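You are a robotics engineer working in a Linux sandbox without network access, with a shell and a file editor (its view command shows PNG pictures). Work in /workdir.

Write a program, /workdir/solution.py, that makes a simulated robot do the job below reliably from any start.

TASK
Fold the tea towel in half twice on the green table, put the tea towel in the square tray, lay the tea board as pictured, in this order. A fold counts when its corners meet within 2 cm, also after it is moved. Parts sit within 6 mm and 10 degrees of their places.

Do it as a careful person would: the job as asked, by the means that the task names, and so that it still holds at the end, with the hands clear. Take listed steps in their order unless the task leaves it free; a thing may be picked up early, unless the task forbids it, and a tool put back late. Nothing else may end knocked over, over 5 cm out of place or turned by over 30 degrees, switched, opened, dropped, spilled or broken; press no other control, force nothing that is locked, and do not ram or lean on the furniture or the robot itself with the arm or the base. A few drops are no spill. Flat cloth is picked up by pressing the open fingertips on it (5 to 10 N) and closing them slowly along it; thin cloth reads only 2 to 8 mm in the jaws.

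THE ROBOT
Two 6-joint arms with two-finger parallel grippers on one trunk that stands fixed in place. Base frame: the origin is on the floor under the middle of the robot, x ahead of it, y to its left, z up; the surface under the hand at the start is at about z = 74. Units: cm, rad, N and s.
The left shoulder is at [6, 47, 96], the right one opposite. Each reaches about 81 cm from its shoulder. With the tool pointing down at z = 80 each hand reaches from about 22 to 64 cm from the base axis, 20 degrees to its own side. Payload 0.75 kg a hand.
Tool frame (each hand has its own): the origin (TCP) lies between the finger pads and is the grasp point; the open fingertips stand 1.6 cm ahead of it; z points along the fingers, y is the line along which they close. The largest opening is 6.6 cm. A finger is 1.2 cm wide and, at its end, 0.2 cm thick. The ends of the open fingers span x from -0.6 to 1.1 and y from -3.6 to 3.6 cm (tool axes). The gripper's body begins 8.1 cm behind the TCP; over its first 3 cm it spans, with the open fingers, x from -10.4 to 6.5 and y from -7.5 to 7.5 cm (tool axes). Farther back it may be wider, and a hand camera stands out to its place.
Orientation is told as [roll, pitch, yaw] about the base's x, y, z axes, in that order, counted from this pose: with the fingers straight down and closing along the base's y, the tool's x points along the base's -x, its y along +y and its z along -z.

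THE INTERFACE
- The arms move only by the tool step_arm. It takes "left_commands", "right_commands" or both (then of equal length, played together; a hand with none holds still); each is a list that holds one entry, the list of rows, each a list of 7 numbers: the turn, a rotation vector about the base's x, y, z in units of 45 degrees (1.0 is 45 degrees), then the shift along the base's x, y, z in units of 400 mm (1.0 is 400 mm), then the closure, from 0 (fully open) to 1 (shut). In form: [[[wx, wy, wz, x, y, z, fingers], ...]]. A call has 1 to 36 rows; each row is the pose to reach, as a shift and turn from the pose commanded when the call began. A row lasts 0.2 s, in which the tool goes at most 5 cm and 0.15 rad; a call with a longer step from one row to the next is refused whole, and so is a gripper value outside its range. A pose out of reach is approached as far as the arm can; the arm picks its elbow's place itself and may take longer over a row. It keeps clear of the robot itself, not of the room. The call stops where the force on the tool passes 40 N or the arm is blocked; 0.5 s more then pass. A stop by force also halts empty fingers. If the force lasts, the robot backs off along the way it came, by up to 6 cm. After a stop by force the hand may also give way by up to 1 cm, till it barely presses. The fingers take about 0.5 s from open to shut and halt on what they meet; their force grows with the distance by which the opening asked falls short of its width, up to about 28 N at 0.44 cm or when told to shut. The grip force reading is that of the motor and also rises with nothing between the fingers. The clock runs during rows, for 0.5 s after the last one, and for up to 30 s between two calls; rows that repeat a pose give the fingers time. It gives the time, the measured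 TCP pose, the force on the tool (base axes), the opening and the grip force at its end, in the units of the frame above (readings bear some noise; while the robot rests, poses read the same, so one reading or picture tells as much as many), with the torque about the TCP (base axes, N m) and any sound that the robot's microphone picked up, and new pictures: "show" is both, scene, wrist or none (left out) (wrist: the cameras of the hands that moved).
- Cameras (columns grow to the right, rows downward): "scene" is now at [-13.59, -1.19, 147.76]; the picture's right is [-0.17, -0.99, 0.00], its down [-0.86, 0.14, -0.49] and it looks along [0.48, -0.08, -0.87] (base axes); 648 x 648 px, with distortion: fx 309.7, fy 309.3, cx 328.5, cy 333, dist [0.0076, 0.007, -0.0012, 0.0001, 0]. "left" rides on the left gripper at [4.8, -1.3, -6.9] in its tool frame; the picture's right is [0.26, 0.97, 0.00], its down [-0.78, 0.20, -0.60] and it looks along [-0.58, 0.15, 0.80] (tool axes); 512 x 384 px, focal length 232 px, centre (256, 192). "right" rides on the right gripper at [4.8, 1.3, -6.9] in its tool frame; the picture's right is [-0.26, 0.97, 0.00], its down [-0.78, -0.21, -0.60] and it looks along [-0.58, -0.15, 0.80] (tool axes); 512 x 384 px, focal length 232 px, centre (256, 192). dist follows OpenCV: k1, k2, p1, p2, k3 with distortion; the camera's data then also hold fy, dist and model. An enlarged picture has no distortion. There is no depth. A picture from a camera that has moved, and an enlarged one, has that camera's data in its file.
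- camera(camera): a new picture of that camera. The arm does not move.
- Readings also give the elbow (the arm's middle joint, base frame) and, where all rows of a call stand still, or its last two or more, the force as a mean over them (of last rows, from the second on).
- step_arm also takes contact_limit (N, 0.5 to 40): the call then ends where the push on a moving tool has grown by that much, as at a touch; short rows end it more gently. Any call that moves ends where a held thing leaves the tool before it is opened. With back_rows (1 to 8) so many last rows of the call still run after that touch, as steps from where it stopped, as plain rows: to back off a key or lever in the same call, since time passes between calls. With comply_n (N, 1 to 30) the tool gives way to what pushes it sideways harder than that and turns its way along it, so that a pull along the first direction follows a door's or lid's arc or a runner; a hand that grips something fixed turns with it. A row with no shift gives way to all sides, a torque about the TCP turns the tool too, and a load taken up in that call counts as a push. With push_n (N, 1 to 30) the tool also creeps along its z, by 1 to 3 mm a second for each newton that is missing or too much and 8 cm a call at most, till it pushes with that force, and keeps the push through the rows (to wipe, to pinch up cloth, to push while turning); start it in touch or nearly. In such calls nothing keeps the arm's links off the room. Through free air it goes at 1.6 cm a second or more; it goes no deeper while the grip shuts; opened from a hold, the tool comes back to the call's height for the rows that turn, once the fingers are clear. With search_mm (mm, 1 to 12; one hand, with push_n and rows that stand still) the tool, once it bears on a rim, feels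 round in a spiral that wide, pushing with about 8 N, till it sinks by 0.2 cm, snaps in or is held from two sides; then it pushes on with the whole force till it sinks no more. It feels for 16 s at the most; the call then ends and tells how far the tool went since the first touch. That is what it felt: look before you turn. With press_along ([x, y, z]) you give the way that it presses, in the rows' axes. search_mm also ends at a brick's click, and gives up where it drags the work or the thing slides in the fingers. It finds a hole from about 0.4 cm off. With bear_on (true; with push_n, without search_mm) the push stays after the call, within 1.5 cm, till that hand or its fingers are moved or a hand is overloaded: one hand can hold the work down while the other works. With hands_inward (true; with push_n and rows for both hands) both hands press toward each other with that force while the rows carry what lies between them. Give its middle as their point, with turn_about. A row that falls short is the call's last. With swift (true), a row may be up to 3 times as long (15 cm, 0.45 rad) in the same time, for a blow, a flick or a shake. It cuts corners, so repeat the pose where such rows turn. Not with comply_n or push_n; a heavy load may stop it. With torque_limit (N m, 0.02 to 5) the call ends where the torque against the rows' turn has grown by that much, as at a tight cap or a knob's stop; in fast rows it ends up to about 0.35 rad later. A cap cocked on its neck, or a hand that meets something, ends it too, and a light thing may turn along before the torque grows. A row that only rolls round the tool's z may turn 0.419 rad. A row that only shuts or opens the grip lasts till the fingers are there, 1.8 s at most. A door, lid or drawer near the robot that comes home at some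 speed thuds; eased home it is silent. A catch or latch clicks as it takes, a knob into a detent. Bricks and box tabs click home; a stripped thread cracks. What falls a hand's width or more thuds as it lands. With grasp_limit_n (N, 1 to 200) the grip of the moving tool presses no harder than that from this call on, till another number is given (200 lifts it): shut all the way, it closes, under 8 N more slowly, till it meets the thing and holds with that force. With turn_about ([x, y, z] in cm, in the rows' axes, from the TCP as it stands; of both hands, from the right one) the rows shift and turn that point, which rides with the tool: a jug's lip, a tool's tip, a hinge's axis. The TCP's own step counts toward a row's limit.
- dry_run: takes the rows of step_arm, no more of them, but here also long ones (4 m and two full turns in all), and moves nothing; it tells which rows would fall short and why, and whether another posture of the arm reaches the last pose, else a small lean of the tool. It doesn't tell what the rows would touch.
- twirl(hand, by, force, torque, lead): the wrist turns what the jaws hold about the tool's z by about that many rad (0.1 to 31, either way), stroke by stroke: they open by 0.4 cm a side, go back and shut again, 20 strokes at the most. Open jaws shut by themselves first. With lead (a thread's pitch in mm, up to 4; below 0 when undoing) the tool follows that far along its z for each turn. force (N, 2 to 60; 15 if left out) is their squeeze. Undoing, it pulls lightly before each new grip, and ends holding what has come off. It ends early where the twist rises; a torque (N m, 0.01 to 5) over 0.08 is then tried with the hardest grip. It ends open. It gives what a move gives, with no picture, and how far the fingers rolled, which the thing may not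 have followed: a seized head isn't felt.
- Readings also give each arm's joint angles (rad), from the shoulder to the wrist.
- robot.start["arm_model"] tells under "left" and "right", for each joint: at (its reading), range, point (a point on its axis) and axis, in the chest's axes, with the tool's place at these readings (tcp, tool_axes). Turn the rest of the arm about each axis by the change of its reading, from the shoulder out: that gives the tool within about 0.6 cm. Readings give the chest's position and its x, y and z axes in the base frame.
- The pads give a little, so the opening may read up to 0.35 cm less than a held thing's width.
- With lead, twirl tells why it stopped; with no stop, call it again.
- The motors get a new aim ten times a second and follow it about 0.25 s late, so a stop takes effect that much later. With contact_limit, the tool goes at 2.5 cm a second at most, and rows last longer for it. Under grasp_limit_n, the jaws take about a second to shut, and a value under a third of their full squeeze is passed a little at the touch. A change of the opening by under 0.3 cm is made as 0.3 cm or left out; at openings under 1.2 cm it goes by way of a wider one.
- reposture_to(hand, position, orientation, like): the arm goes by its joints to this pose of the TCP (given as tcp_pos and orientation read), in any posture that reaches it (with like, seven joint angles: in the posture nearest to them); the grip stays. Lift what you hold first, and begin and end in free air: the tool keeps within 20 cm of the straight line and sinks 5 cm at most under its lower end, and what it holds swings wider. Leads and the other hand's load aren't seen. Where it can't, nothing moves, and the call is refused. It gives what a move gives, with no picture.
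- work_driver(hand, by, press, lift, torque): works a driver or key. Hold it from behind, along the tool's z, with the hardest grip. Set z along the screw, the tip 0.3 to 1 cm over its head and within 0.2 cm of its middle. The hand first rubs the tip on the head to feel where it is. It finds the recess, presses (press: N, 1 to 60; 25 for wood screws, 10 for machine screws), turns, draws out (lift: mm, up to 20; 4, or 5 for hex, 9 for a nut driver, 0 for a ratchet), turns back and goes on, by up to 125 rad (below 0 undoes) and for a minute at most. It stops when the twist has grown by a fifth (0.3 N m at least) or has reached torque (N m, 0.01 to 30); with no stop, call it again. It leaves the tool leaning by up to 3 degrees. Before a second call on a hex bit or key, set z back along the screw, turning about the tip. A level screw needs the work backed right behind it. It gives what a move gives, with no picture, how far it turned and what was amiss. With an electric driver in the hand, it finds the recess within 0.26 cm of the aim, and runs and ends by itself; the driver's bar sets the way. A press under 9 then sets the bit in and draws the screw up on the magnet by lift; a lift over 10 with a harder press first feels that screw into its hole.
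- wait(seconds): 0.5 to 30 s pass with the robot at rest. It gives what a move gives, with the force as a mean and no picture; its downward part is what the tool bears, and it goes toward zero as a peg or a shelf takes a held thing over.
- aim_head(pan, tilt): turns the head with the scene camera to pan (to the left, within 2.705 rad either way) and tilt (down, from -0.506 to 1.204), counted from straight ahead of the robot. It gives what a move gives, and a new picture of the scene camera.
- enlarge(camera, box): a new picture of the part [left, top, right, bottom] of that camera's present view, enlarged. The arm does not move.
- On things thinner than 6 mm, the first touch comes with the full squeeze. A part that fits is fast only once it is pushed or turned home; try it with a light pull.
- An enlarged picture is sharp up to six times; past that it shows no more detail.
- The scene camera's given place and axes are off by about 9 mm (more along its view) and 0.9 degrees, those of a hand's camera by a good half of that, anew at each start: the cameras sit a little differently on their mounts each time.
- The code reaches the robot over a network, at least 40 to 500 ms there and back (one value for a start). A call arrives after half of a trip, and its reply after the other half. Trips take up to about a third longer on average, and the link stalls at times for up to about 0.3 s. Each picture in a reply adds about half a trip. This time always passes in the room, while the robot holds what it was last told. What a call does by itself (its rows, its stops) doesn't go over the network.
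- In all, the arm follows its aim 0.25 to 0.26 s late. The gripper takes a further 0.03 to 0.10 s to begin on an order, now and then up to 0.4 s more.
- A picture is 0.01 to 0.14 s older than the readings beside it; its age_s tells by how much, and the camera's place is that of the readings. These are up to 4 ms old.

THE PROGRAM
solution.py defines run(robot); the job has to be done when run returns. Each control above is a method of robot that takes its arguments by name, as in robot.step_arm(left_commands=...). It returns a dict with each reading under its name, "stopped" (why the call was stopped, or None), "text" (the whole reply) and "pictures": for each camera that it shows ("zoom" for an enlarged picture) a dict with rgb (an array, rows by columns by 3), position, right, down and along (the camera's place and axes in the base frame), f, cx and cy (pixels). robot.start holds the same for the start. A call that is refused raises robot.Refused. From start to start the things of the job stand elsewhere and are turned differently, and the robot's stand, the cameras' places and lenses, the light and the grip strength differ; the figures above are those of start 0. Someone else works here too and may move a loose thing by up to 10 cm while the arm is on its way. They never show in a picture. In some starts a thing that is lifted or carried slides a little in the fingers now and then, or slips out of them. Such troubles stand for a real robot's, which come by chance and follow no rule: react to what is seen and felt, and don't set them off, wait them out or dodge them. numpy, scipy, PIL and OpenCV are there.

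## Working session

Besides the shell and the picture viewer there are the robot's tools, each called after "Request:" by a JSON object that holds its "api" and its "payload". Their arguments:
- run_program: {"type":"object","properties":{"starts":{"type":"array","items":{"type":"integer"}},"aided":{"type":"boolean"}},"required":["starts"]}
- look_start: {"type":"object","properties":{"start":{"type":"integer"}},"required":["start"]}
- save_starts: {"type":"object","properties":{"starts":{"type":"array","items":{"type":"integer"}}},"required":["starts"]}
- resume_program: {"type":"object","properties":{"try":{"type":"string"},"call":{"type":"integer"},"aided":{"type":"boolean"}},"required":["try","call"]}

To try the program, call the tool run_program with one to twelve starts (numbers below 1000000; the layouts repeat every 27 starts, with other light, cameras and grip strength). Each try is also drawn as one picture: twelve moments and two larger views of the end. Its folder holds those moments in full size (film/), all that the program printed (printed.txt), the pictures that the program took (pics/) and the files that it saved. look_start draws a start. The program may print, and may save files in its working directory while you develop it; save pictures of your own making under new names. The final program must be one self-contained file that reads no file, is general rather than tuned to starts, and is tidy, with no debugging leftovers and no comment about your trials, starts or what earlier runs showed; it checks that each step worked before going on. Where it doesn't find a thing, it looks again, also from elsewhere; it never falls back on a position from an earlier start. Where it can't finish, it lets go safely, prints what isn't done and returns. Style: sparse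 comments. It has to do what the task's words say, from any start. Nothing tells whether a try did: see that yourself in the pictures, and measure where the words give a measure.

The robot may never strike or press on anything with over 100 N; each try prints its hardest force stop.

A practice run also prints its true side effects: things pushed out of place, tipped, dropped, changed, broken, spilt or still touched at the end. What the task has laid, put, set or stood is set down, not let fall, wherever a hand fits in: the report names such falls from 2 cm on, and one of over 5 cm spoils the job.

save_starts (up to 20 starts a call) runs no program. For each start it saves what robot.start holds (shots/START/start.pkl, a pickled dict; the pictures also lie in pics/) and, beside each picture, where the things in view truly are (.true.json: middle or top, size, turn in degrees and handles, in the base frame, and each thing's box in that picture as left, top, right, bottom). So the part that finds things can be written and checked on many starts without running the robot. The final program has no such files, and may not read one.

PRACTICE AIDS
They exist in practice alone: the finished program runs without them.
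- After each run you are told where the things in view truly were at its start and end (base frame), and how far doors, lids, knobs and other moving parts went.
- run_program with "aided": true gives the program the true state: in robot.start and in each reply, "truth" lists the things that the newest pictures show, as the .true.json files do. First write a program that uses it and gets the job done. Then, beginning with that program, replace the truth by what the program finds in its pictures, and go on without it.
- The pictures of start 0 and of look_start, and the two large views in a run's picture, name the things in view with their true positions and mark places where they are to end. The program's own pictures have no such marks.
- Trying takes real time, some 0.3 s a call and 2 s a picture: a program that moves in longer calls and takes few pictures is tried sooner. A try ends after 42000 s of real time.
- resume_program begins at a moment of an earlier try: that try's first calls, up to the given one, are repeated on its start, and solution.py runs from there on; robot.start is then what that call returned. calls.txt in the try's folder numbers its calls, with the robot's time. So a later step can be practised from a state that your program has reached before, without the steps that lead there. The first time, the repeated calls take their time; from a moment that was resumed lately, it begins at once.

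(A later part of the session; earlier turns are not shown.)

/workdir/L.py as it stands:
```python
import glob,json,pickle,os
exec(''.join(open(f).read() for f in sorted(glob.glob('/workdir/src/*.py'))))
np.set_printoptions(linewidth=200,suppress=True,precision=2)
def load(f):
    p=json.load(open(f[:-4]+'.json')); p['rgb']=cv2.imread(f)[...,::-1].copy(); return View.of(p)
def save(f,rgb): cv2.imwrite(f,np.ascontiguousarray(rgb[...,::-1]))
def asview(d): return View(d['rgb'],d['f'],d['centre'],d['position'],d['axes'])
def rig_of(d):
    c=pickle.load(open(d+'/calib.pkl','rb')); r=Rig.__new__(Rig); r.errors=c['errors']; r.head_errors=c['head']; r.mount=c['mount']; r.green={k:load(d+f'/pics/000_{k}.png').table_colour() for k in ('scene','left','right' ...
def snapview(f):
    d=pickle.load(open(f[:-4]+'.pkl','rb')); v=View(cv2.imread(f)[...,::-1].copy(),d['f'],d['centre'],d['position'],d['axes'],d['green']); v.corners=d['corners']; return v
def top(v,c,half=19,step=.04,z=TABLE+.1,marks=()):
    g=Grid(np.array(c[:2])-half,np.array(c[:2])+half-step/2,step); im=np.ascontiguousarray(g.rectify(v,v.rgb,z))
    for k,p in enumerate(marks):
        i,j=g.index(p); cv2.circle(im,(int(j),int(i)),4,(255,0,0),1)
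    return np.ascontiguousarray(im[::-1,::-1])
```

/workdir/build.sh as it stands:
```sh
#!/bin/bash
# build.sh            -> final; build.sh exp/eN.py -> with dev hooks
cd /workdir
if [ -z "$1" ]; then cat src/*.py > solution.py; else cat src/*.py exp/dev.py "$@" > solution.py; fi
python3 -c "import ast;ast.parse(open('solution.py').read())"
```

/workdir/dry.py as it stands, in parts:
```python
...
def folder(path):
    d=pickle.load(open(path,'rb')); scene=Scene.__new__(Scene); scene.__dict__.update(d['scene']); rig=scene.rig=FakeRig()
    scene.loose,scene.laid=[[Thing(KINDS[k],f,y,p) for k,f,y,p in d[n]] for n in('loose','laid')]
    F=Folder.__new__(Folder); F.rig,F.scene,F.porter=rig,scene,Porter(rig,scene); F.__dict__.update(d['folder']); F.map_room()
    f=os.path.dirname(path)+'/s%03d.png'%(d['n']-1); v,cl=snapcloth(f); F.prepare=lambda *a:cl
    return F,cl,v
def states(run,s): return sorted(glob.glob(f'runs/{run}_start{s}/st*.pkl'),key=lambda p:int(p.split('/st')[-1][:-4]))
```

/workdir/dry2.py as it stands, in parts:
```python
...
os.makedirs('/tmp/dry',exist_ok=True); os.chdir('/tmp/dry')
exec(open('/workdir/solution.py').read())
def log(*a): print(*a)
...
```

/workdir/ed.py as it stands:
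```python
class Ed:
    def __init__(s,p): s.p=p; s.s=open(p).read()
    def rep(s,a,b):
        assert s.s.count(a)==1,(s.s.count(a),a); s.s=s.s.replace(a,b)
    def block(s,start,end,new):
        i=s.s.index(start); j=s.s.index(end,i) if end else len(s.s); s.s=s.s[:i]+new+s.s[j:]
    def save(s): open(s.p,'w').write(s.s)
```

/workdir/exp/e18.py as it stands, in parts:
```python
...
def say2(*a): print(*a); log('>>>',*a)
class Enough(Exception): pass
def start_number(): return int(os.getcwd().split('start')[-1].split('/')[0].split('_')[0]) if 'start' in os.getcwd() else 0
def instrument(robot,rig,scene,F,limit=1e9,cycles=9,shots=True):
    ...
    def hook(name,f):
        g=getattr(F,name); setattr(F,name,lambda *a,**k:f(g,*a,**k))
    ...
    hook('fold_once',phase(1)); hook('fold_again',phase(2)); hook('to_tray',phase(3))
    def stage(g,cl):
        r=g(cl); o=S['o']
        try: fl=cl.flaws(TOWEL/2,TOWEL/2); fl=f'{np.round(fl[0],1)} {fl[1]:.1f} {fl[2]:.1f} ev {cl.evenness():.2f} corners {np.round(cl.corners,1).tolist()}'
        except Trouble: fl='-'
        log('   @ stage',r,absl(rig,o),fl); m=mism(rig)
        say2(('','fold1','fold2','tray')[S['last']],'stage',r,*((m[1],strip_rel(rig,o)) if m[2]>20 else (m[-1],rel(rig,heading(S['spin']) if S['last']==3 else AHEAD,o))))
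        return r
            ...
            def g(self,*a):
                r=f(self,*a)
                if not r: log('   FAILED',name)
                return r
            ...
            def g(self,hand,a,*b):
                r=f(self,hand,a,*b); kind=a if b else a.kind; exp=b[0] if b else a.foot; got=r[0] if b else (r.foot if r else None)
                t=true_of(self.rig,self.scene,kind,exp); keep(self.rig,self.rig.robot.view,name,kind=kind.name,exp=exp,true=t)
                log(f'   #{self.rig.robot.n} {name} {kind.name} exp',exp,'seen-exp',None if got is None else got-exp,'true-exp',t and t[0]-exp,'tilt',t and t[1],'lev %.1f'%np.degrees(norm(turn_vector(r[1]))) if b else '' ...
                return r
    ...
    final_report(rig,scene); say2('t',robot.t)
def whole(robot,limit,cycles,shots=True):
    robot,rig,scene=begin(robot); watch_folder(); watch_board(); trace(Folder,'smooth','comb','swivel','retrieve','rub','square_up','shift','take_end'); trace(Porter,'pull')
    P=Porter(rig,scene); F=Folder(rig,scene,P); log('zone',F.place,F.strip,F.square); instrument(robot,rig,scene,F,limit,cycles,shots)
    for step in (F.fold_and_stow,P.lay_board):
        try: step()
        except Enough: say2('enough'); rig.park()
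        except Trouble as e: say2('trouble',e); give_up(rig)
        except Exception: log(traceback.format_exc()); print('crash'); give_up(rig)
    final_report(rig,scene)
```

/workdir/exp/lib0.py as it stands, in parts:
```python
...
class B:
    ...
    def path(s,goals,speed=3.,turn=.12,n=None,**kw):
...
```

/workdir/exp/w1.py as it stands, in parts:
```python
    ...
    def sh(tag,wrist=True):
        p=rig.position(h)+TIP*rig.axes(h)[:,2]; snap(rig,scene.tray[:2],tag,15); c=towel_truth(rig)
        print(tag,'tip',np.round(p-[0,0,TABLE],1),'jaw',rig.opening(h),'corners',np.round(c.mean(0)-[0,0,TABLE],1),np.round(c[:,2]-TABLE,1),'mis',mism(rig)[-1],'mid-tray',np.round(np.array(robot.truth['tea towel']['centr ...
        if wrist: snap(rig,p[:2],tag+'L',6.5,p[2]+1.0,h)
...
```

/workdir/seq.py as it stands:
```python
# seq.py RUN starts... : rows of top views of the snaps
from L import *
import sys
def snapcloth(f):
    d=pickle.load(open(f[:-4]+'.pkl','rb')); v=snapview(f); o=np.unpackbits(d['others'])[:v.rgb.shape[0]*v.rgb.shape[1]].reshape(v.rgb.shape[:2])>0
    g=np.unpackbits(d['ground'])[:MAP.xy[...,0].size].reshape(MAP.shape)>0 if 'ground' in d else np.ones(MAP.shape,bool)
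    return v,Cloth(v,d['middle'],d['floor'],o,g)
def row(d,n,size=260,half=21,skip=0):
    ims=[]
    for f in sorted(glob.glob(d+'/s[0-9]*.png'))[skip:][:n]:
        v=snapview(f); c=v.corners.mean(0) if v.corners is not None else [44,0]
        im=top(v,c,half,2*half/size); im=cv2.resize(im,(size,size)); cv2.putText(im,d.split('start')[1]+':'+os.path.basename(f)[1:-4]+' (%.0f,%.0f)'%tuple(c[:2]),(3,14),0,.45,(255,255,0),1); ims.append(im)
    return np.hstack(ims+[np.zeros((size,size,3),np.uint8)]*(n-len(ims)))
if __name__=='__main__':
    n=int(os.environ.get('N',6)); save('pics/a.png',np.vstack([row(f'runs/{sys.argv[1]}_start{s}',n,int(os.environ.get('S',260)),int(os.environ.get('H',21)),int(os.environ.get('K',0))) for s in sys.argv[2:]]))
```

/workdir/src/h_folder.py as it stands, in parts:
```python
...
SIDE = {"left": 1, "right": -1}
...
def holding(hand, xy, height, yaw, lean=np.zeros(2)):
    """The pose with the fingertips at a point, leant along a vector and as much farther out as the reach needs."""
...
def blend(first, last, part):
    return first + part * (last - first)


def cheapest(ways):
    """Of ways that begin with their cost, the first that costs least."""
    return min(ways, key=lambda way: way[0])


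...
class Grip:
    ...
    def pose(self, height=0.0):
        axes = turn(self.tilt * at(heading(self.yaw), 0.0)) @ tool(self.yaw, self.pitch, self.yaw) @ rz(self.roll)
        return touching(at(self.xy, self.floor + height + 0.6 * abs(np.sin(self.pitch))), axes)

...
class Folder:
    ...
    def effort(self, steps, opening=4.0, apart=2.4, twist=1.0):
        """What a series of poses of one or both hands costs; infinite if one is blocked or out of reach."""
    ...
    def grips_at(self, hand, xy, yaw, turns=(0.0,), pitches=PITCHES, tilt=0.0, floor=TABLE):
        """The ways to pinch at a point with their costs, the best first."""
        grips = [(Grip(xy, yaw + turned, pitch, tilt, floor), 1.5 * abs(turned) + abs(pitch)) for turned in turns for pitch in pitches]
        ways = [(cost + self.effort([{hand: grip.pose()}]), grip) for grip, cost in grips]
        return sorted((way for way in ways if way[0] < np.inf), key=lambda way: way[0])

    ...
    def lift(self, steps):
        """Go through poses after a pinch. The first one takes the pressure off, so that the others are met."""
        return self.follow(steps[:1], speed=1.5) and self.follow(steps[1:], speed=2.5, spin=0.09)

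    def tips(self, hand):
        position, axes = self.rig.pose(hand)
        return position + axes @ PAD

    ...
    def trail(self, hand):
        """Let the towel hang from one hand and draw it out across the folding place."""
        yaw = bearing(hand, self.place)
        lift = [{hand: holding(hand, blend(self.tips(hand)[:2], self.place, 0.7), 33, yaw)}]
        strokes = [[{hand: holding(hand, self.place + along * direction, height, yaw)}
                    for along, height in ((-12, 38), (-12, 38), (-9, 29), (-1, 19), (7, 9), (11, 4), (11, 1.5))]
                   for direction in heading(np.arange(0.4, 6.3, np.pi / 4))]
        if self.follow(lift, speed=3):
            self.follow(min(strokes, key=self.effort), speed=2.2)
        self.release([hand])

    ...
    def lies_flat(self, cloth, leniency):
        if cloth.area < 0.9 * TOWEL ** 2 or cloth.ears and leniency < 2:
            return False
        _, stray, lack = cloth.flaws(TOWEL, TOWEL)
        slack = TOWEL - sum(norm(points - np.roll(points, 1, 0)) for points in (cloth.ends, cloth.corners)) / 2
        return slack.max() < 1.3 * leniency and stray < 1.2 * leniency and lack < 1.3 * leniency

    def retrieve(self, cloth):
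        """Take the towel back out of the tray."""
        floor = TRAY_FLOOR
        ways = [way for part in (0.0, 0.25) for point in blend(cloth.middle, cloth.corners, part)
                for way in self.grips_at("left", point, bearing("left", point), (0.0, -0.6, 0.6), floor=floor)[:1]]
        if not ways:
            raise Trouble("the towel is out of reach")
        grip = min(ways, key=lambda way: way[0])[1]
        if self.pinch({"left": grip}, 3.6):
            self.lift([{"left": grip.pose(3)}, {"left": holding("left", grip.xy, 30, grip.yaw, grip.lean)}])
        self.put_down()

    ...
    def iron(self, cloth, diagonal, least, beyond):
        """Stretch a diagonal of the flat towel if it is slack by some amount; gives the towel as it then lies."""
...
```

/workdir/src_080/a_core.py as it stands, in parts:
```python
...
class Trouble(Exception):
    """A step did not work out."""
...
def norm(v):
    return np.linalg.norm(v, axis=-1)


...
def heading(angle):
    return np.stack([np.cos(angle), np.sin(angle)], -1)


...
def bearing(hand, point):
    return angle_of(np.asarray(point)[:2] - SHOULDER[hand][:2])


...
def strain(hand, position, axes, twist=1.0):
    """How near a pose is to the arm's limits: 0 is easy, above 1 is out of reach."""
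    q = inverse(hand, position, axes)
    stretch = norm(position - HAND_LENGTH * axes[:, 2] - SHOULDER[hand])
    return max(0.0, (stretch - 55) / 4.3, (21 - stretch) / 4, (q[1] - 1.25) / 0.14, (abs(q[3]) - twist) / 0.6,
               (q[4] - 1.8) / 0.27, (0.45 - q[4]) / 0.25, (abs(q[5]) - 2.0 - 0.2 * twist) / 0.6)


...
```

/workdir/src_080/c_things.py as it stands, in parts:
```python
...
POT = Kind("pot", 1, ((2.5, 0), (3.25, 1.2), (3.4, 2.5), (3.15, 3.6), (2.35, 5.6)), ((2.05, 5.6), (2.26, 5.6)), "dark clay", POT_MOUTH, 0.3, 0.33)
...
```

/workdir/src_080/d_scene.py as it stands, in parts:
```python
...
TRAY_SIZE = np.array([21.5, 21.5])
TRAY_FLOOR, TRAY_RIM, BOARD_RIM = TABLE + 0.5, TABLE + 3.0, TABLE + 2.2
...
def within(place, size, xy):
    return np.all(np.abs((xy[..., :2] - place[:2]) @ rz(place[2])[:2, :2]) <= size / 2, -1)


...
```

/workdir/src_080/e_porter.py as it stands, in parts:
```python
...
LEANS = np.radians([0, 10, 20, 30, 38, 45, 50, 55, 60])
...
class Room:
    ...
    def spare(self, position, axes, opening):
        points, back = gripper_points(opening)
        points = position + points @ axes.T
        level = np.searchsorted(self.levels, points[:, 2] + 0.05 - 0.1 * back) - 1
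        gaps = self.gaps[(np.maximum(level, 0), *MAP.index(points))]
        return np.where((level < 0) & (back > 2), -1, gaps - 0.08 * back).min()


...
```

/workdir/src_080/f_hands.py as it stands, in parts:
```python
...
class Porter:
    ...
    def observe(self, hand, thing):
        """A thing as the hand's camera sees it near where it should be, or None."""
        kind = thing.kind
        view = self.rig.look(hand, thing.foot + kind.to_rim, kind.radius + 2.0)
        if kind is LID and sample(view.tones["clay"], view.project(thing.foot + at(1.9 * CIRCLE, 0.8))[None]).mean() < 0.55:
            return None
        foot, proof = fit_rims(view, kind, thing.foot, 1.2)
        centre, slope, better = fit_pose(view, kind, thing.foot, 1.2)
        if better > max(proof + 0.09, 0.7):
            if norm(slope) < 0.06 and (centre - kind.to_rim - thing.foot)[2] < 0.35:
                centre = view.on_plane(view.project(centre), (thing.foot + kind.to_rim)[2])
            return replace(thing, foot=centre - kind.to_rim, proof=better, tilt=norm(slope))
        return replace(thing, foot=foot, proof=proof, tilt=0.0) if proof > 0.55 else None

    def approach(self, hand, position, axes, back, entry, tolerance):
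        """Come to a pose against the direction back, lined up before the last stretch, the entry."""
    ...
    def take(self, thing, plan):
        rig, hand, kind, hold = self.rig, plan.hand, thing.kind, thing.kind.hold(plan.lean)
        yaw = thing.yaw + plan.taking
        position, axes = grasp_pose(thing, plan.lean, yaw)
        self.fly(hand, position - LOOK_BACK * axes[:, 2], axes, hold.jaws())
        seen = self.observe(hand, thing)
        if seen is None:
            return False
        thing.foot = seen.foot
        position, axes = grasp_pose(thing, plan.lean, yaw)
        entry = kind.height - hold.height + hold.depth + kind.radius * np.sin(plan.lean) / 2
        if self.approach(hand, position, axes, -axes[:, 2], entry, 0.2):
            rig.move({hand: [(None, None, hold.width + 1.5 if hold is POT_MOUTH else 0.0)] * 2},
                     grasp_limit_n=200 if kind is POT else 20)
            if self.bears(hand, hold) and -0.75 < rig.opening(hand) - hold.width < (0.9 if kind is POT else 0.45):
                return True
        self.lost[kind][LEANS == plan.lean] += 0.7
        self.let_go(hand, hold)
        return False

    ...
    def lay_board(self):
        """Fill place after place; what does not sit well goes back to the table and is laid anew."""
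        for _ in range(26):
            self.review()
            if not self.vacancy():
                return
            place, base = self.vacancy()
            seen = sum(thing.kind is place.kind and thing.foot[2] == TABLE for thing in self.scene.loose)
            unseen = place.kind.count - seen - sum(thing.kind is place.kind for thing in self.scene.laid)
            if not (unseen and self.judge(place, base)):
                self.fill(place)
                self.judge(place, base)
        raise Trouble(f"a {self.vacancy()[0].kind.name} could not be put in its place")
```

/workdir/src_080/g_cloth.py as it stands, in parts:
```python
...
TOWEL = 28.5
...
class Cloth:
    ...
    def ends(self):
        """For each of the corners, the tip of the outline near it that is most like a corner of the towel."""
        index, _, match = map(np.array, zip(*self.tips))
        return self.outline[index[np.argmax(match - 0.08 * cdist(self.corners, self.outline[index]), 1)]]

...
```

```bash
cd /workdir; cat > /tmp/e2.py <<'EOF'
import sys; sys.path.insert(0,'/workdir')
from ed import Ed
e=Ed('/workdir/src/f_hands.py')
e.rep('''if proof > 0.55 else None

    def approach''','''if proof > (0.46 if kind is POT else 0.55) else None

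    def approach''')
e.rep('''        if seen is None:
            return False
        thing.foot = seen.foot
''','''        if seen is None:
            self.lost[kind][LEANS == plan.lean] += 0.35
            return False
        thing.foot = seen.foot
''')
e.rep('''for _ in range(26):''','''for _ in range(36):''')
e.save()
e=Ed('/workdir/exp/e18.py')
e.rep('''    def stage(g,cl):
        r=g(cl); o=S['o']''','''    def stage(g,cl,len_):
        r=g(cl,len_); o=S['o']''')
e.rep('''        return r
    hook('stage',stage)''','''        if r and r==S.get('force'): S['force']=None; say2('FORCED redo'); return 0
        return r
    hook('stage',stage)''')
e.rep("""'rub','square_up','shift'""","""'rub','iron','shift'""")
e.rep('''def whole(robot,limit,cycles,shots=True):''','''def whole(robot,limit,cycles,shots=True,force=None,board_until=1e9):''')
e.rep('''instrument(robot,rig,scene,F,limit,cycles,shots)
    for step in (F.fold_and_stow,P.lay_board):
        try: step()''','''instrument(robot,rig,scene,F,limit,cycles,shots)['force']=force
    for step in (F.fold_and_stow,P.lay_board):
        if step==P.lay_board and robot.t>board_until: return
        try: step()''')
e.save()
EOF
python3 /tmp/e2.py; cat all27.py; cat all27.txt | head -30; cat dry2.py
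```

```text
from fake import *
import sys
from multiprocessing import Pool
class FlatCloth:
    def __init__(s,c): s.c=c
    def middle_line(s): return [s.c+[0,TOWEL/2],s.c-[0,TOWEL/2]],np.array([0,-1.])
def one(s):
    t0=time.time(); S=fake_scene(s); P=Porter(None,S); S.survey=lambda:None; out=[]
    def carry(t,p,pl): out.append(f'{t.kind.name[-3:]}:{pl.hand[0]}{np.degrees(pl.lean):.0f}'); t.foot=p.foot; return True
    P.carry=carry; old=[(t,t.foot.copy()) for t in S.loose]
    try: F=Folder(None,S,P)
    except Trouble as e: return f'{s} {e}',np.zeros((160,315,3),np.uint8)
    t1=time.time(); P.clear(F.headroom); F.map_room(); left=[t.kind.name for t in P.in_the_way(F.headroom)]
    c,pg=F.plan_turning(folded(F.strip,TOWEL)); around=[F.plan_turning(folded(F.strip+d,TOWEL))[0] for d in ([0,1.2],[0,-1.2],[1.2,0],[-1.2,0])]
    c2,g,hp=F.plan_taking(folded(F.square,TOWEL/2)); c3=F.plan_taking(folded(F.strip+[7.1,0],TOWEL/2))[0]; c4,way=F.plan_carrying(g,folded(F.square,TOWEL/2))
    t2=time.time(); hv=[F.plan_halving(FlatCloth(F.place),far) for far in ('right',)]
    txt=f'{s:2d} pl{F.place} strip{F.strip} turn {c:.1f} {np.round(around,0)} '+('' and ' '.join(f'{h[0]}[g{p.gather.pitch} e{p.entry.pitch} {p.end.pitch} sk{p.entry.yaw+SIDE[h]*np.pi/2:.2f},{p.end.yaw+SIDE[h]*np.pi/2:.2f} t{p.steps[6,1:]}]' for h,p in pg.items()) if pg else '')
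    txt+=f' sq{F.square-F.strip-[7.125,0]} take {c2:.1f}/{c3:.1f} p{g.pitch} carry {c4:.1f} {np.array(way[1:])} halve '+' '.join(f'{h[0]:.1f} {h[2] and (h[2][0]-at(F.strip,0.),h[2][2:])}' for h in hv)+f' moves {len(out)} {"LEFT "+str(left) if left else ""} t{t1-t0:.0f},{t2-t1:.0f},{time.time()-t2:.0f}'
    F.slide=lambda g,sh: out.append([round(x.pitch,1) for x in g.values()])
    if hv[0][2]:
        st=hv[0][2][0]; c=on_board(st,folded(np.zeros(2),TOWEL)); k=F.plan_turning(c)[0]; txt+=f' | there {k:.1f} shift {F.shift(c,F.strip)} {out[-1]}'
    txt+=f' sqshift {F.shift(folded(F.strip+[7.1,0],TOWEL/2),F.square)} {out[-1]} flat {F.shift(folded(F.place,TOWEL)+[[0,7],[0,-7],[0,-7],[0,7]],F.place-[4,0])}'
    h=S.heights(towel=0); im=np.zeros(MAP.shape+(3,),np.uint8); im[S.ground]=(170,210,170); im[S.ground&(F.headroom<4)]=(210,230,190); im[S.ground&(F.headroom<1.15)]=(240,245,215)
    im[within(at(F.strip,0.),np.array([TOWEL,TOWEL/2]),MAP.xy)]=(190,190,255); im[within(at(F.square,0.),np.array([TOWEL/2,TOWEL/2]),MAP.xy)]=(140,140,255); im[h>TABLE]=np.stack([np.clip(160-(h-TABLE)*25,0,255)]*3,-1)[h>TABLE]
    im=np.ascontiguousarray(im[::-1,::-1]); px=lambda p:(MAP.shape[1]-1-int(MAP.index(p)[1]),MAP.shape[0]-1-int(MAP.index(p)[0]))
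    for t,o in old:
        if norm(t.foot-o)>1: cv2.line(im,px(o),px(t.foot),(255,0,0),1)
    im=np.ascontiguousarray(im[25:]); cv2.putText(im,str(s),(4,16),0,.5,(255,255,255),1)
    return txt,im
if __name__=='__main__':
    cv2.setNumThreads(1); L=[int(a) for a in sys.argv[1:]] or range(27); ims=[]
    with Pool(2) as p:
        for txt,im in p.imap(one,L): print(txt,flush=True); ims.append(im)
    while len(ims)%4: ims.append(0*ims[0])
    save('pics/a.png',np.vstack([np.hstack(ims[i:i+4]) for i in range(0,len(ims),4)]))
 0 pl[44.  -4.4] strip[40.4 -2.4] turn 0.6 [1. 2. 2. 1.]  sq[-3. -3.] take 0.7/0.9 p0.7 carry 0.1 [-0.06  0.   18.  ] halve 4.0 (array([1.5, 0. , 0. ]), (0.15, 0.6)) moves 4  t3,4,5 | there 1.6 shift True [np.float64(0.4), np.float64(0.2)] sqshift True [np.float64(0.7), np.float64(0.7)] flat True
 1 pl[ 44.  -12.8] strip[40.4  -7.05] turn 2.3 [2. 3. 3. 2.]  sq[-9.  0.] take 0.7/inf p0.7 carry 0.2 [ 0.06  0.   18.  ] halve 6.2 (array([ 3.  , -3.  , -0.25]), (0.15, 0.2)) moves 4  t4,4,3 | there inf shift True [np.float64(0.4), np.float64(0.2)] sqshift False [np.float64(0.4), np.float64(0.2)] flat True
 2 pl[43.6  0. ] strip[41.65 -0.5 ] turn 0.6 [1. 1. 1. 1.]  sq[0. 0.] take 1.1/1.1 p0.7 carry 0.2 [-0.06  0.   18.  ] halve 2.8 (array([0., 0., 0.]), (0.15, 0.6)) moves 4  t2,4,2 | there 0.6 shift False ser:r20 sqshift False ser:r20 flat True
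 3 pl[44.  0.] strip[41.65 -0.5 ] turn 0.6 [1. 1. 1. 1.]  sq[0. 0.] take 1.0/1.0 p0.75 carry 0.5 [ 0.42  0.   18.  ] halve 2.8 (array([0., 0., 0.]), (0.15, 0.6)) moves 5  t2,5,2 | there 0.6 shift False cup:l10 sqshift False cup:l10 flat True
 4 pl[44.   7.6] strip[40.2  4.6] turn 1.2 [2. 1. 1. 1.]  sq[-3. -3.] take 0.7/1.6 p0.75 carry 0.1 [ 0.3  0.  18. ] halve 6.0 (array([ 0., -3.,  0.]), (0.15, 0.2)) moves 5  t5,5,4 | there 4.8 shift True [np.float64(0.4), np.float64(0.5)] sqshift True [np.float64(0.7), np.float64(0.6)] flat True
 5 pl[ 43.6 -15.6] strip[ 40.4 -11.1] turn 2.0 [3. 3. 3. 2.]  sq[-6.  3.] take 0.7/inf p0.7 carry 0.5 [ 0.06  0.   18.  ] halve 6.2 (array([ 3.  , -1.5 , -0.25]), (0.15, 0.2)) moves 4  t4,4,4 | there inf shift True [np.float64(0.4), np.float64(0.0)] sqshift True [np.float64(0.7), np.float64(0.6)] flat True
 6 pl[44.  -4.8] strip[40.2 -2.8] turn 1.0 [1. 2. 2. 1.]  sq[-3. -3.] take 0.7/0.8 p0.7 carry 0.2 [ 0.06  0.   18.  ] halve 4.0 (array([0., 0., 0.]), (0.15, 0.2)) moves 5  t5,4,7 | there 1.0 shift False cup:l38 sqshift True [np.float64(0.7), np.float64(0.7)] flat True
 7 pl[48.4 -0.4] strip[41.45 -0.9 ] turn 2.2 [2. 2. 2. 2.]  sq[0. 0.] take 1.2/1.2 p0.65 carry 0.2 [-0.18  0.   18.  ] halve 3.4 (array([0., 0., 0.]), (0.15, 0.2)) moves 4  t8,4,4 | there 2.2 shift False cup:l20 sqshift False cup:l20 flat True
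 8 pl[44.  -6.4] strip[41.65 -3.15] turn 0.7 [1. 1. 2. 1.]  sq[-3. -3.] take 0.7/4.1 p0.7 carry 0.3 [ 0.06  0.   18.  ] halve 4.2 (array([0., 0., 0.]), (0.15, 0.2)) moves 5  t3,5,5 | there 0.7 shift False cup:l20 sqshift True [np.float64(0.7), np.float64(0.7)] flat True
 9 pl[44. -4.] strip[42.9  -0.75] turn 0.7 [1. 2. 2. 1.]  sq[-3. -3.] take 0.7/1.8 p0.7 carry 0.3 [-0.06  0.   18.  ] halve 3.0 (array([0., 0., 0.]), (0.15, 0.6)) moves 6  t3,5,2 | there 0.7 shift False cup:r38 sqshift True [np.float64(0.7), np.float64(0.7)] flat True
10 pl[43.6 -4. ] strip[41.65 -0.75] turn 1.5 [1. 2. 2. 1.]  sq[-3. -3.] take 0.7/3.3 p0.7 carry 0.2 [ 0.06  0.   18.  ] halve 3.9 (array([ 0. , -1.5,  0. ]), (0.15, 0.6)) moves 5  t3,4,5 | there 2.3 shift True [np.float64(0.4), np.float64(0.5)] sqshift True [np.float64(0.6), np.float64(0.8)] flat True
11 pl[44.  -8.4] strip[41.65 -5.15] turn 1.9 [2. 2. 2. 2.]  sq[-6. -3.] take 0.7/1.2 p0.7 carry 0.3 [-0.06  0.   18.  ] halve 3.7 (array([0., 0., 0.]), (0.15, 0.2)) moves 5  t3,4,4 | there 1.9 shift False ser:r20 sqshift True [np.float64(0.8), np.float64(0.6)] flat True
12 pl[44.  -0.8] strip[41.65 -2.55] turn 0.7 [1. 1. 1. 1.]  sq[0. 0.] take 0.9/0.9 p0.7 carry 0.3 [ 0.06  0.   18.  ] halve 2.4 (array([0., 0., 0.]), (0.15, 0.6)) moves 3  t2,3,1 | there 0.7 shift False cup:l0 sqshift False cup:l0 flat True
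13 pl[43.6 -1.2] strip[41.65  2.05] turn 1.3 [1. 2. 1. 1.]  sq[-3. -3.] take 0.8/1.5 p0.7 carry 0.3 [ 0.06  0.   18.  ] halve 4.3 (array([ 0. , -1.5,  0. ]), (0.15, 0.6)) moves 6  t2,5,4 | there 2.1 shift True [np.float64(0.4), np.float64(0.5)] sqshift True [np.float64(0.6), np.float64(0.8)] flat True
14 pl[43.6  0. ] strip[41.65 -0.5 ] turn 0.6 [1. 1. 1. 1.]  sq[0. 0.] take 1.0/1.0 p0.75 carry 0.2 [-0.18  0.   18.  ] halve 2.8 (array([0., 0., 0.]), (0.15, 0.6)) moves 3  t2,3,2 | there 0.6 shift False lid:r10 sqshift False lid:r10 flat True
15 pl[44.  0.] strip[41.65 -0.5 ] turn 0.6 [1. 1. 1. 1.]  sq[0. 0.] take 1.0/1.0 p0.75 carry 0.2 [-0.18  0.   18.  ] halve 2.8 (array([0., 0., 0.]), (0.15, 0.6)) moves 5  t2,4,2 | there 0.6 shift False and:l0 sqshift False and:l0 flat True
16 pl[44.  -9.6] strip[41.65 -5.1 ] turn 1.9 [2. 2. 2. 2.]  sq[-6. -3.] take 0.7/2.3 p0.7 carry 0.3 [ 0.06  0.   18.  ] halve 5.3 (array([ 4.5, -1.5, -0.5]), (0.15, 0.6)) moves 5  t3,4,5 | there inf shift True [np.float64(0.5), np.float64(0.4)] sqshift True [np.float64(0.8), np.float64(0.6)] flat True
17 pl[43.6 -6.4] strip[41.65 -1.9 ] turn 0.7 [1. 1. 2. 1.]  sq[-6.  0.] take 0.7/inf p0.7 carry 0.3 [ 0.06  0.   18.  ] halve 5.3 (array([ 4.5, -3. , -0.5]), (0.15, 0.6)) moves 5  t3,4,4 | there inf shift True [np.float64(0.4), np.float64(0.4)] sqshift True [np.float64(0.7), np.float64(0.7)] flat True
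18 pl[ 43.6 -14.4] strip[40.4  -8.65] turn 2.6 [2. 3. 4. 2.]  sq[-9.  0.] take 0.7/inf p0.7 carry 0.4 [ 0.06  0.   18.  ] halve 6.2 (array([ 3.  , -1.5 , -0.25]), (0.15, 0.2)) moves 4  t4,4,3 | there inf shift True [np.float64(0.2), np.float64(0.0)] sqshift False [np.float64(0.2), np.float64(0.0)] flat True
19 pl[44.  -7.6] strip[41.65 -8.1 ] turn 1.7 [2. 2. 2. 1.]  sq[-3.  0.] take 0.8/1.8 p0.7 carry 0.3 [-0.18  0.   18.  ] halve 4.8 (array([0., 0., 0.]), (0.15, 0.2)) moves 4  t3,3,7 | there 1.7 shift False and:l30 sqshift True [np.float64(0.8), np.float64(0.5)] flat True
20 pl[48.4 -7.6] strip[45.2 -3.1] turn 1.3 [2. 2. 2. 1.]  sq[-6.  0.] take 0.7/7.1 p0.7 carry 0.4 [ 0.18  0.   18.  ] halve 4.6 (array([ 0. , -1.5,  0. ]), (0.4, 0.2)) moves 4  t4,3,4 | there 2.8 shift True [np.float64(0.4), np.float64(0.6)] sqshift True [np.float64(0.7), np.float64(0.7)] flat True
21 pl[44.  -3.6] strip[41.65 -0.35] turn 0.6 [1. 1. 1. 1.]  sq[0. 0.] take 1.0/1.0 p0.75 carry 0.1 [ 0.06  0.   18.  ] halve 2.7 (array([0., 0., 0.]), (0.15, 0.6)) moves 4  t2,6,3 | there 0.6 shift False cup:l0 sqshift False cup:l0 flat True
22 pl[ 44.  -11.2] strip[41.65 -5.45] turn 0.9 [1. 1. 2. 1.]  sq[-3.  0.] take 0.6/0.9 p0.75 carry 1.9 [ 1.26  0.   15.  ] halve 5.4 (array([ 4.5,  0. , -0.5]), (0.15, 0.6)) moves 3  t3,3,10 | there inf shift True [np.float64(0.5), np.float64(0.4)] sqshift True [np.float64(0.8), np.float64(0.6)] flat True
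23 pl[ 43.6 -20.8] strip[ 39.15 -15.05] turn 4.8 [6. 5. 5. 6.]  sq[-9.  3.] take 0.7/inf p0.75 carry 1.0 [ 0.18 -0.3  18.  ] halve inf None moves 4  t4,4,0 sqshift False cup:r0 flat True
24 pl[ 44.  -15.2] strip[ 40.4 -10.7] turn 2.8 [3. 3. 4. 3.]  sq[-6.  3.] take 0.7/inf p0.7 carry 0.3 [ 0.06  0.   18.  ] halve 6.5 (array([ 3.  , -3.  , -0.25]), (0.15, 0.2)) moves 6  t6,6,3 | there inf shift True [np.float64(0.4), np.float64(0.0)] sqshift True [np.float64(0.7), np.float64(0.7)] flat True
25 pl[44.  -6.4] strip[41.65 -8.15] turn 1.3 [2. 2. 2. 1.]  sq[-3.  0.] take 0.7/1.9 p0.75 carry 0.3 [-0.18  0.   18.  ] halve 4.9 (array([0., 0., 0.]), (0.15, 0.2)) moves 5  t3,4,8 | there 1.3 shift False cup:l10 sqshift True [np.float64(0.8), np.float64(0.5)] flat True
26 pl[43.6  0. ] strip[41.65 -0.5 ] turn 0.6 [1. 1. 1. 1.]  sq[0. 0.] take 1.0/1.0 p0.75 carry 0.1 [ 0.06  0.   18.  ] halve 2.8 (array([0., 0., 0.]), (0.15, 0.6)) moves 4  t2,4,2 | there 0.6 shift False cup:l10 sqshift False cup:l10 flat True
import sys,glob,pickle,os,types
os.makedirs('/tmp/dry',exist_ok=True); os.chdir('/tmp/dry')
exec(open('/workdir/solution.py').read())
def log(*a): print(*a)
class FakeRobot:
    n=0;t=0;gauge=np.zeros(2);truth={'tea towel':{'own_corners':[[0,0,74],[1,0,74],[0,1,74],[1,1,74]],'top_z':75}}
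class FakeRig(Rig):
    def __init__(s):
        s.closure={h:0. for h in HANDS}; s.P={h:(PARK[h],tool(bearing(h,PARK[h]))) for h in HANDS}; s.worst=0; s.rows=0; s.robot=FakeRobot()
    def pose(s,h): return s.P[h]
    def opening(s,h): return max(0.4,JAW*(1-s.closure[h]))
    def play(s,tracks,**o):
        for h,r in tracks.items():
            s.P[h]=r[-1][:2]; s.closure[h]=r[-1][2]; s.worst=max(s.worst,*(strain(h,p,a,TWIST) for p,a,_ in r))
        s.rows+=len(r)
def cloth_of(f):
    d=pickle.load(open(f+'.pkl','rb')); rgb=cv2.imread(f+'.png')[...,::-1]
    v=View(rgb=rgb,f=d['f'],centre=d['centre'],position=d['position'],axes=d['axes']); v.green=d['green']
    ground=np.unpackbits(d['ground'])[:np.prod(MAP.shape)].reshape(MAP.shape).astype(bool)
    others=np.unpackbits(d['others'])[:rgb.shape[0]*rgb.shape[1]].reshape(rgb.shape[:2]).astype(bool)
    return Cloth(v,d['middle'],d['floor'],others,ground)
def snap(*a): pass
def save_state(*a,**k): pass
R='/workdir/runs/078_start%s/'%sys.argv[1]
for p in sorted(glob.glob(R+'st*.pkl'))[-4:]:
    d=pickle.load(open(p,'rb')); scene=Scene.__new__(Scene); scene.__dict__.update(d['scene']); rig=scene.rig=FakeRig()
    scene.loose,scene.laid=[[Thing(KINDS[k],f,y,p) for k,f,y,p in d[n]] for n in('loose','laid')]
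    scene.survey=lambda:None
    P=Porter(rig,scene); P.clear=lambda h:None; F=Folder(rig,scene,P); F.map_room(); cl=cloth_of(R+'s%03d'%(d['n']-1)); F.look=lambda *a,**k:cl
    S=instrument(rig.robot,rig,scene,F); S['o']=[0,1,2,3]
    st=F.stage(cl); t0=time.time()
    if st==1: F.fold_again(cl,4)
    if st==2: F.to_tray(cl,4)
    if st==0 and F.lies_flat(cl,1.5): F.fold_once(cl)
    print('==',p[-9:],st,rig.rows,rig.worst,time.time()-t0)
```

```bash
cd /workdir; time python3 all27.py > all27b.txt; sed -E 's/^(..).*turn ([0-9.inf]+).*(carry [^h]*)halve ([0-9.inf]+).*/\1 \2 \3 \4/' all27b.txt | paste - - -; cat dry.py
```

```text
 0 0.6 carry 0.4 [-0.06  0.   18.  ]  2.5	 1 2.3 carry 0.3 [-0.06  0.   18.  ]  6.1	 2 0.6 carry 0.1 [ 0.06  0.   18.  ]  2.8
 3 0.6 carry 0.5 [ 0.42  0.   18.  ]  2.8	 4 1.7 carry 0.0 [ 0.06  0.   18.  ]  6.0	 5 2.1 carry 0.4 [ 0.06  0.   18.  ]  6.2
 6 0.7 carry 0.2 [ 0.06  0.   18.  ]  5.5	 7 2.3 carry 0.3 [-0.06  0.   18.  ]  4.2	 8 0.7 carry 0.3 [ 0.06  0.   18.  ]  3.6
 9 0.7 carry 0.3 [ 0.06  0.   18.  ]  2.9	10 0.6 carry 0.1 [-0.06  0.   18.  ]  4.6	11 0.7 carry 0.3 [-0.06  0.   18.  ]  5.2
12 0.6 carry 0.3 [-0.06  0.   18.  ]  2.4	13 1.3 carry 0.3 [ 0.3  0.  18. ]  2.9	14 0.6 carry 0.1 [ 0.06  0.   18.  ]  2.8
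15 0.6 carry 0.1 [-0.06  0.   18.  ]  2.8	16 0.9 carry 0.3 [-0.06  0.   18.  ]  5.4	17 0.7 carry 0.4 [-0.06  0.   18.  ]  5.0
18 2.8 carry 0.3 [-0.06  0.   18.  ]  6.1	19 1.3 carry 0.4 [-0.18  0.   18.  ]  5.1	20 1.2 carry 0.4 [ 0.18  0.   18.  ]  3.0
21 0.6 carry 0.3 [-0.06  0.   18.  ]  2.5	22 1.1 carry 2.1 [ 0.42 -0.3  18.  ]  5.0	23 4.9 carry 1.0 [ 0.18 -0.3  18.  ]  inf
24 2.9 carry 0.4 [ 0.06  0.   18.  ]  6.5	25 1.6 carry 0.3 [-0.06  0.   18.  ]  5.0	26 0.6 carry 0.1 [ 0.06  0.   18.  ]  2.8
# dry runs of Folder steps on saved states with a teleporting rig
from L import *
import time,sys
from seq import snapcloth
class FakeRig(Rig):
    def __init__(s):
        s.closure={h:0. for h in HANDS}; s.P={h:(PARK[h],tool(bearing(h,PARK[h]))) for h in HANDS}; s.worst=0; s.rows=0
    def pose(s,h): return s.P[h]
    def opening(s,h): return max(0.4,JAW*(1-s.closure[h]))
    def play(s,tracks,**o):
        for h,r in tracks.items():
            s.P[h]=r[-1][:2]; s.closure[h]=r[-1][2]; s.worst=max(s.worst,*(strain(h,p,a) for p,a,_ in r))
        s.rows+=len(r)
def folder(path):
    d=pickle.load(open(path,'rb')); scene=Scene.__new__(Scene); scene.__dict__.update(d['scene']); rig=scene.rig=FakeRig()
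    scene.loose,scene.laid=[[Thing(KINDS[k],f,y,p) for k,f,y,p in d[n]] for n in('loose','laid')]
    F=Folder.__new__(Folder); F.rig,F.scene,F.porter=rig,scene,Porter(rig,scene); F.__dict__.update(d['folder']); F.map_room()
    f=os.path.dirname(path)+'/s%03d.png'%(d['n']-1); v,cl=snapcloth(f); F.prepare=lambda *a:cl
    return F,cl,v
def states(run,s): return sorted(glob.glob(f'runs/{run}_start{s}/st*.pkl'),key=lambda p:int(p.split('/st')[-1][:-4]))
real	2m56.599s
user	5m38.778s
sys	0m1.430s
```

```bash
cd /workdir; cat > d19.py <<'EOF'
from dry import *
for s in (81,82,84,86,99,100,101,105,106,107):
    for p in states('080',s):
        F,cl,v=folder(p); out=[]
        F.slide=lambda g,sh: out.append([(np.round(x.xy,0).tolist(),round(float(x.pitch),1),round(float(norm(np.atleast_2d(sh[h])[-1])),1)) for h,x in g.items()])
        t0=time.time()
        if cl.area>.9*TOWEL**2 and F.lies_flat(cl,1.35):
            sl=[round(float(TOWEL*2**.5-norm(np.subtract(*cl.ends[d]))),1) for d in ([0,2],[3,1])]
            F.iron(cl,[0,2],0.9,.4); n=len(out); F.iron(cl,[3,1],-1,1); print(s,p[-9:-4],sl,n,len(out),out[-1:],'%.0fs'%(time.time()-t0))
        if within(F.scene.tray,TRAY_SIZE,cl.middle):
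            fol=F.follow; ef=[]
            def follow(steps,**k): ef.append(round(float(F.effort(steps,1.0)),1)); return fol(steps,**k)
            F.follow=follow; F.retrieve(cl); print(s,'retrieve',F.rig.worst,ef)
EOF
python3 d19.py
```

```text
81 st213 [0.5, 1.0] 0 1 [[([54.0, 7.0], 0.4, 1.5), ([31.0, -17.0], 0.0, 1.5)]] 0s
81 st226 [1.0, -0.0] 1 2 [[([55.0, 8.0], 0.4, 1.0), ([31.0, -17.0], 0.0, 1.0)]] 0s
81 retrieve 0.7463014227567712 [0.0, 0.0, 0.0, 0.5, 0.8, 0.8]
82 st166 [-0.0, 1.3] 0 1 [[([54.0, 0.0], 0.5, 1.6), ([31.0, -24.0], 0.0, 1.6)]] 0s
82 st179 [0.4, 0.1] 0 1 [[([55.0, 1.0], 0.5, 1.0), ([31.0, -24.0], 0.0, 1.0)]] 0s
82 retrieve 0.986922057925464 [0.0, 0.0, 0.0, 0.6, 1.0, 1.5]
84 st173 [0.3, 1.3] 0 1 [[([55.0, 13.0], 0.2, 1.7), ([31.0, -9.0], 0.0, 1.7)]] 0s
84 st186 [0.9, -0.0] 0 1 [[([56.0, 14.0], 0.4, 1.0), ([31.0, -9.0], 0.0, 1.0)]] 0s
84 retrieve 0.7372470648696614 [0.0, 0.0, 0.0, 0.8, 0.7, 0.7]
86 st160 [0.1, 1.1] 0 1 [[([54.0, -3.0], 0.5, 1.5), ([32.0, -27.0], 0.0, 1.5)]] 0s
86 st173 [0.5, -0.1] 0 1 [[([55.0, -2.0], 0.5, 1.0), ([32.0, -28.0], 0.0, 1.0)]] 0s
86 retrieve 1.2087412789951242 [0.0, 0.0, 0.2, 0.7, 1.0, inf]
99 st170 [0.6, 1.6] 0 1 [[([50.0, -2.0], 0.5, 1.8), ([33.0, -25.0], 0.0, 1.8)]] 0s
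99 retrieve 0.9983148912866775 [inf, inf, 0.0, 0.6, 1.0, 1.5]
100 st216 [-0.0, 2.1] 0 1 [[([58.0, 4.0], 0.5, 2.0), ([38.0, -21.0], 0.0, 2.0)]] 0s
100 st229 [0.6, 0.4] 0 1 [[([59.0, 5.0], 0.6, 1.2), ([39.0, -22.0], 0.0, 1.2)]] 0s
100 retrieve 0.8341959154702288 [0.0, 0.0, 0.0, 0.5, 0.8, 1.0]
101 st203 [1.7, 0.7] 1 2 [[([57.0, 6.0], 0.6, 1.4), ([41.0, -23.0], 0.0, 1.4)]] 0s
101 retrieve 0.9345327109580343 [inf, inf, 0.0, 0.8, 0.9, 1.3]
105 st212 [0.1, 2.2] 0 1 [[([51.0, -5.0], 0.6, 2.1), ([41.0, -28.0], -0.2, 2.1)]] 0s
106 st173 [0.3, 1.2] 0 1 [[([57.0, 7.0], 0.5, 1.6), ([30.0, -13.0], 0.0, 1.6)]] 0s
106 st186 [1.3, 0.1] 1 2 [[([58.0, 8.0], 0.7, 1.1), ([30.0, -12.0], 0.0, 1.1)]] 0s
106 retrieve 0.7444889634847923 [0.0, 0.0, 0.0, 0.5, 0.7, 0.8]
107 st154 [0.7, 2.0] 0 1 [[([55.0, 12.0], 0.4, 2.0), ([32.0, -11.0], 0.0, 2.0)]] 0s
107 st167 [1.9, 0.0] 1 2 [[([56.0, 13.0], 0.4, 1.0), ([31.0, -10.0], 0.0, 1.0)]] 0s
107 retrieve 0.747032168082738 [0.0, 0.0, 0.0, 0.5, 0.6, 0.7]
```

```bash
cd /workdir; cat > /tmp/e3.py <<'EOF'
import sys; sys.path.insert(0,'/workdir')
from ed import Ed
e=Ed('/workdir/src/h_folder.py')
e.rep('''        lift = [{hand: holding(hand, blend(self.tips(hand)[:2], self.place, 0.7), 33, yaw)}]
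        strokes = [[{hand: holding(hand, self.place + along * direction, height, yaw)}
                    for along, height in ((-12, 38), (-12, 38), (-9, 29), (-1, 19), (7, 9), (11, 4), (11, 1.5))]
                   for direction in heading(np.arange(0.4, 6.3, np.pi / 4))]
        if self.follow(lift, speed=3):
            self.follow(min(strokes, key=self.effort), speed=2.2)
''','''        strokes = []
        for nearer, direction in product((0, 4, 8), heading(np.arange(0.4, 6.3, np.pi / 4))):
            middle = self.place + [-nearer / 2, SIDE[hand] * nearer]
            stroke = [{hand: holding(hand, middle + along * direction, height, yaw)}
                      for along, height in ((-12, 38), (-12, 38), (-9, 29), (-1, 19), (7, 9), (11, 4), (11, 1.5))]
            strokes.append((self.effort(stroke) + 0.5 * nearer, stroke))
        if self.follow([{hand: holding(hand, blend(self.tips(hand)[:2], self.place, 0.5), 37, yaw)}], speed=3):
            self.follow(cheapest(strokes)[1], speed=2.2)
''')
e.rep('''        floor = TRAY_FLOOR
        ways = [way for part in (0.0, 0.25) for point in blend(cloth.middle, cloth.corners, part)
                for way in self.grips_at("left", point, bearing("left", point), (0.0, -0.6, 0.6), floor=floor)[:1]]
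        if not ways:
            raise Trouble("the towel is out of reach")
        grip = min(ways, key=lambda way: way[0])[1]
        if self.pinch({"left": grip}, 3.6):
            self.lift([{"left": grip.pose(3)}, {"left": holding("left", grip.xy, 30, grip.yaw, grip.lean)}])
''','''        ways = [way for part in (0.0, 0.25, 0.5) for point in blend(cloth.middle, cloth.corners, part)
                for way in self.grips_at("left", point, bearing("left", point), (0.0, -0.3, 0.3, -0.6, 0.6), floor=TRAY_FLOOR)[:1]]
        if not ways:
            raise Trouble("the towel is out of reach")
        grip = cheapest(ways)[1]
        if self.pinch({"left": grip}, 3.6):
            self.lift([{"left": grip.pose(3)}, *({"left": holding("left", blend(grip.xy, self.place, part), height, grip.yaw, grip.lean)}
                                                 for part, height in ((0.0, 18), (0.15, 35)))])
''')
e.save()
EOF
python3 /tmp/e3.py; cat > d19.py <<'EOF'
from dry import *
for s in (81,82,84,86,99,100,101,105,106,107):
    for p in states('080',s)[-1:]:
        F,cl,v=folder(p); out=[]
        if within(F.scene.tray,TRAY_SIZE,cl.middle):
            fol=F.follow; ef=[]
            def follow(steps,**k): ef.append((round(max(strain('left',*st['left']) for st in steps),2),round(float(min(F.room.spare(*st['left'],3.6) for st in steps)),1))); return fol(steps,**k)
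            pi=F.pinch
            def pinch(g,w): x=g['left']; print('  ',x.xy-F.scene.tray[:2],round(x.pitch,2),round(x.yaw,2),F.effort([{'left':x.pose()}])); return pi(g,w)
            F.pinch=pinch
            F.follow=follow; F.retrieve(cl); print(s,'retrieve',round(F.rig.worst,2),np.array(ef).tolist())
EOF
python3 d19.py
```

```text
   [-3.5   3.11] 0.0 -0.38 0.0
81 retrieve 0.75 [[0.0, 4.6], [0.0, 4.1], [0.0, 8.7], [0.64, 8.7], [0.7, 16.3], [0.75, 8.7]]
   [-2.74  5.39] 0.0 -0.49 0.0
82 retrieve 0.99 [[0.0, 2.2], [0.0, 1.7], [0.0, 7.8], [0.66, 12.2], [0.74, 21.3], [0.99, 3.6]]
   [-3.83  4.15] 0.21 -0.19 0.004627072416270578
84 retrieve 0.74 [[0.0, 2.6], [0.0, 1.5], [0.07, 5.3], [0.69, 5.5], [0.67, 13.1], [0.67, 11.8]]
   [-3.34  4.46] 0.21 -0.54 0.0
86 retrieve 0.87 [[0.0, 3.6], [0.0, 2.7], [0.0, 10.5], [0.7, 10.5], [0.82, 20.0], [0.87, 6.8]]
   [-4.1   4.61] 0.21 -0.56 0.0
99 retrieve 1.0 [[0.0, 3.5], [0.0, 2.7], [0.0, 11.3], [0.66, 12.9], [0.82, 20.3], [1.0, 3.5]]
   [-5.22  0.83] 0.0 -0.47 0.0
100 retrieve 0.83 [[0.0, 3.2], [0.0, 2.9], [0.0, 9.1], [0.64, 12.4], [0.7, 20.7], [0.83, 11.8]]
   [-3.49  3.94] 0.21 -0.39 0.0
101 retrieve 0.93 [[0.0, 3.4], [0.0, 2.9], [0.0, 10.3], [0.73, 13.0], [0.81, 21.5], [0.93, 4.0]]
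   [-0.48  3.62] 0.0 -0.39 0.0
106 retrieve 0.74 [[0.0, 4.1], [0.0, 3.6], [0.0, 10.0], [0.61, 10.1], [0.72, 18.3], [0.74, 10.3]]
   [-2.57  0.29] 0.0 -0.22 0.0
107 retrieve 0.75 [[0.0, 6.2], [0.0, 5.7], [0.0, 8.1], [0.59, 8.1], [0.63, 16.3], [0.67, 11.4]]
```

```bash
cd /workdir; cat > exp/r22.py <<'EOF'
def run(robot): whole(robot,1050,3,force={59:3,72:3,54:3,55:2,78:2,70:1}.get(start_number()),board_until=850)
EOF
sed -i 's/st=F.stage(cl);/st=F.stage(cl,1.0);/' dry2.py; ./build.sh exp/t3.py exp/e18.py exp/r22.py; cat src/*.py > /tmp/final.py; python3 names.py /tmp/final.py; ls runs | grep 078 | head -3; s=$(ls runs | grep 078_start | head -1 | sed 's/.*start//'); python3 dry2.py $s 2>&1 | grep -E '==|Error|Trace|line' | head
```

```text
unused defs ['run']
unused globals ['run']
unknown attrs []
078_start31
078_start34
078_start37
== st353.pkl 1 221 0.8373609860659647 0.09523224830627441
== st393.pkl 1 221 0.8390974217350761 0.09731936454772949
== st433.pkl 1 221 0.8414728004279609 0.09568071365356445
== st473.pkl 1 221 0.8442088746240571 0.10238242149353027
```

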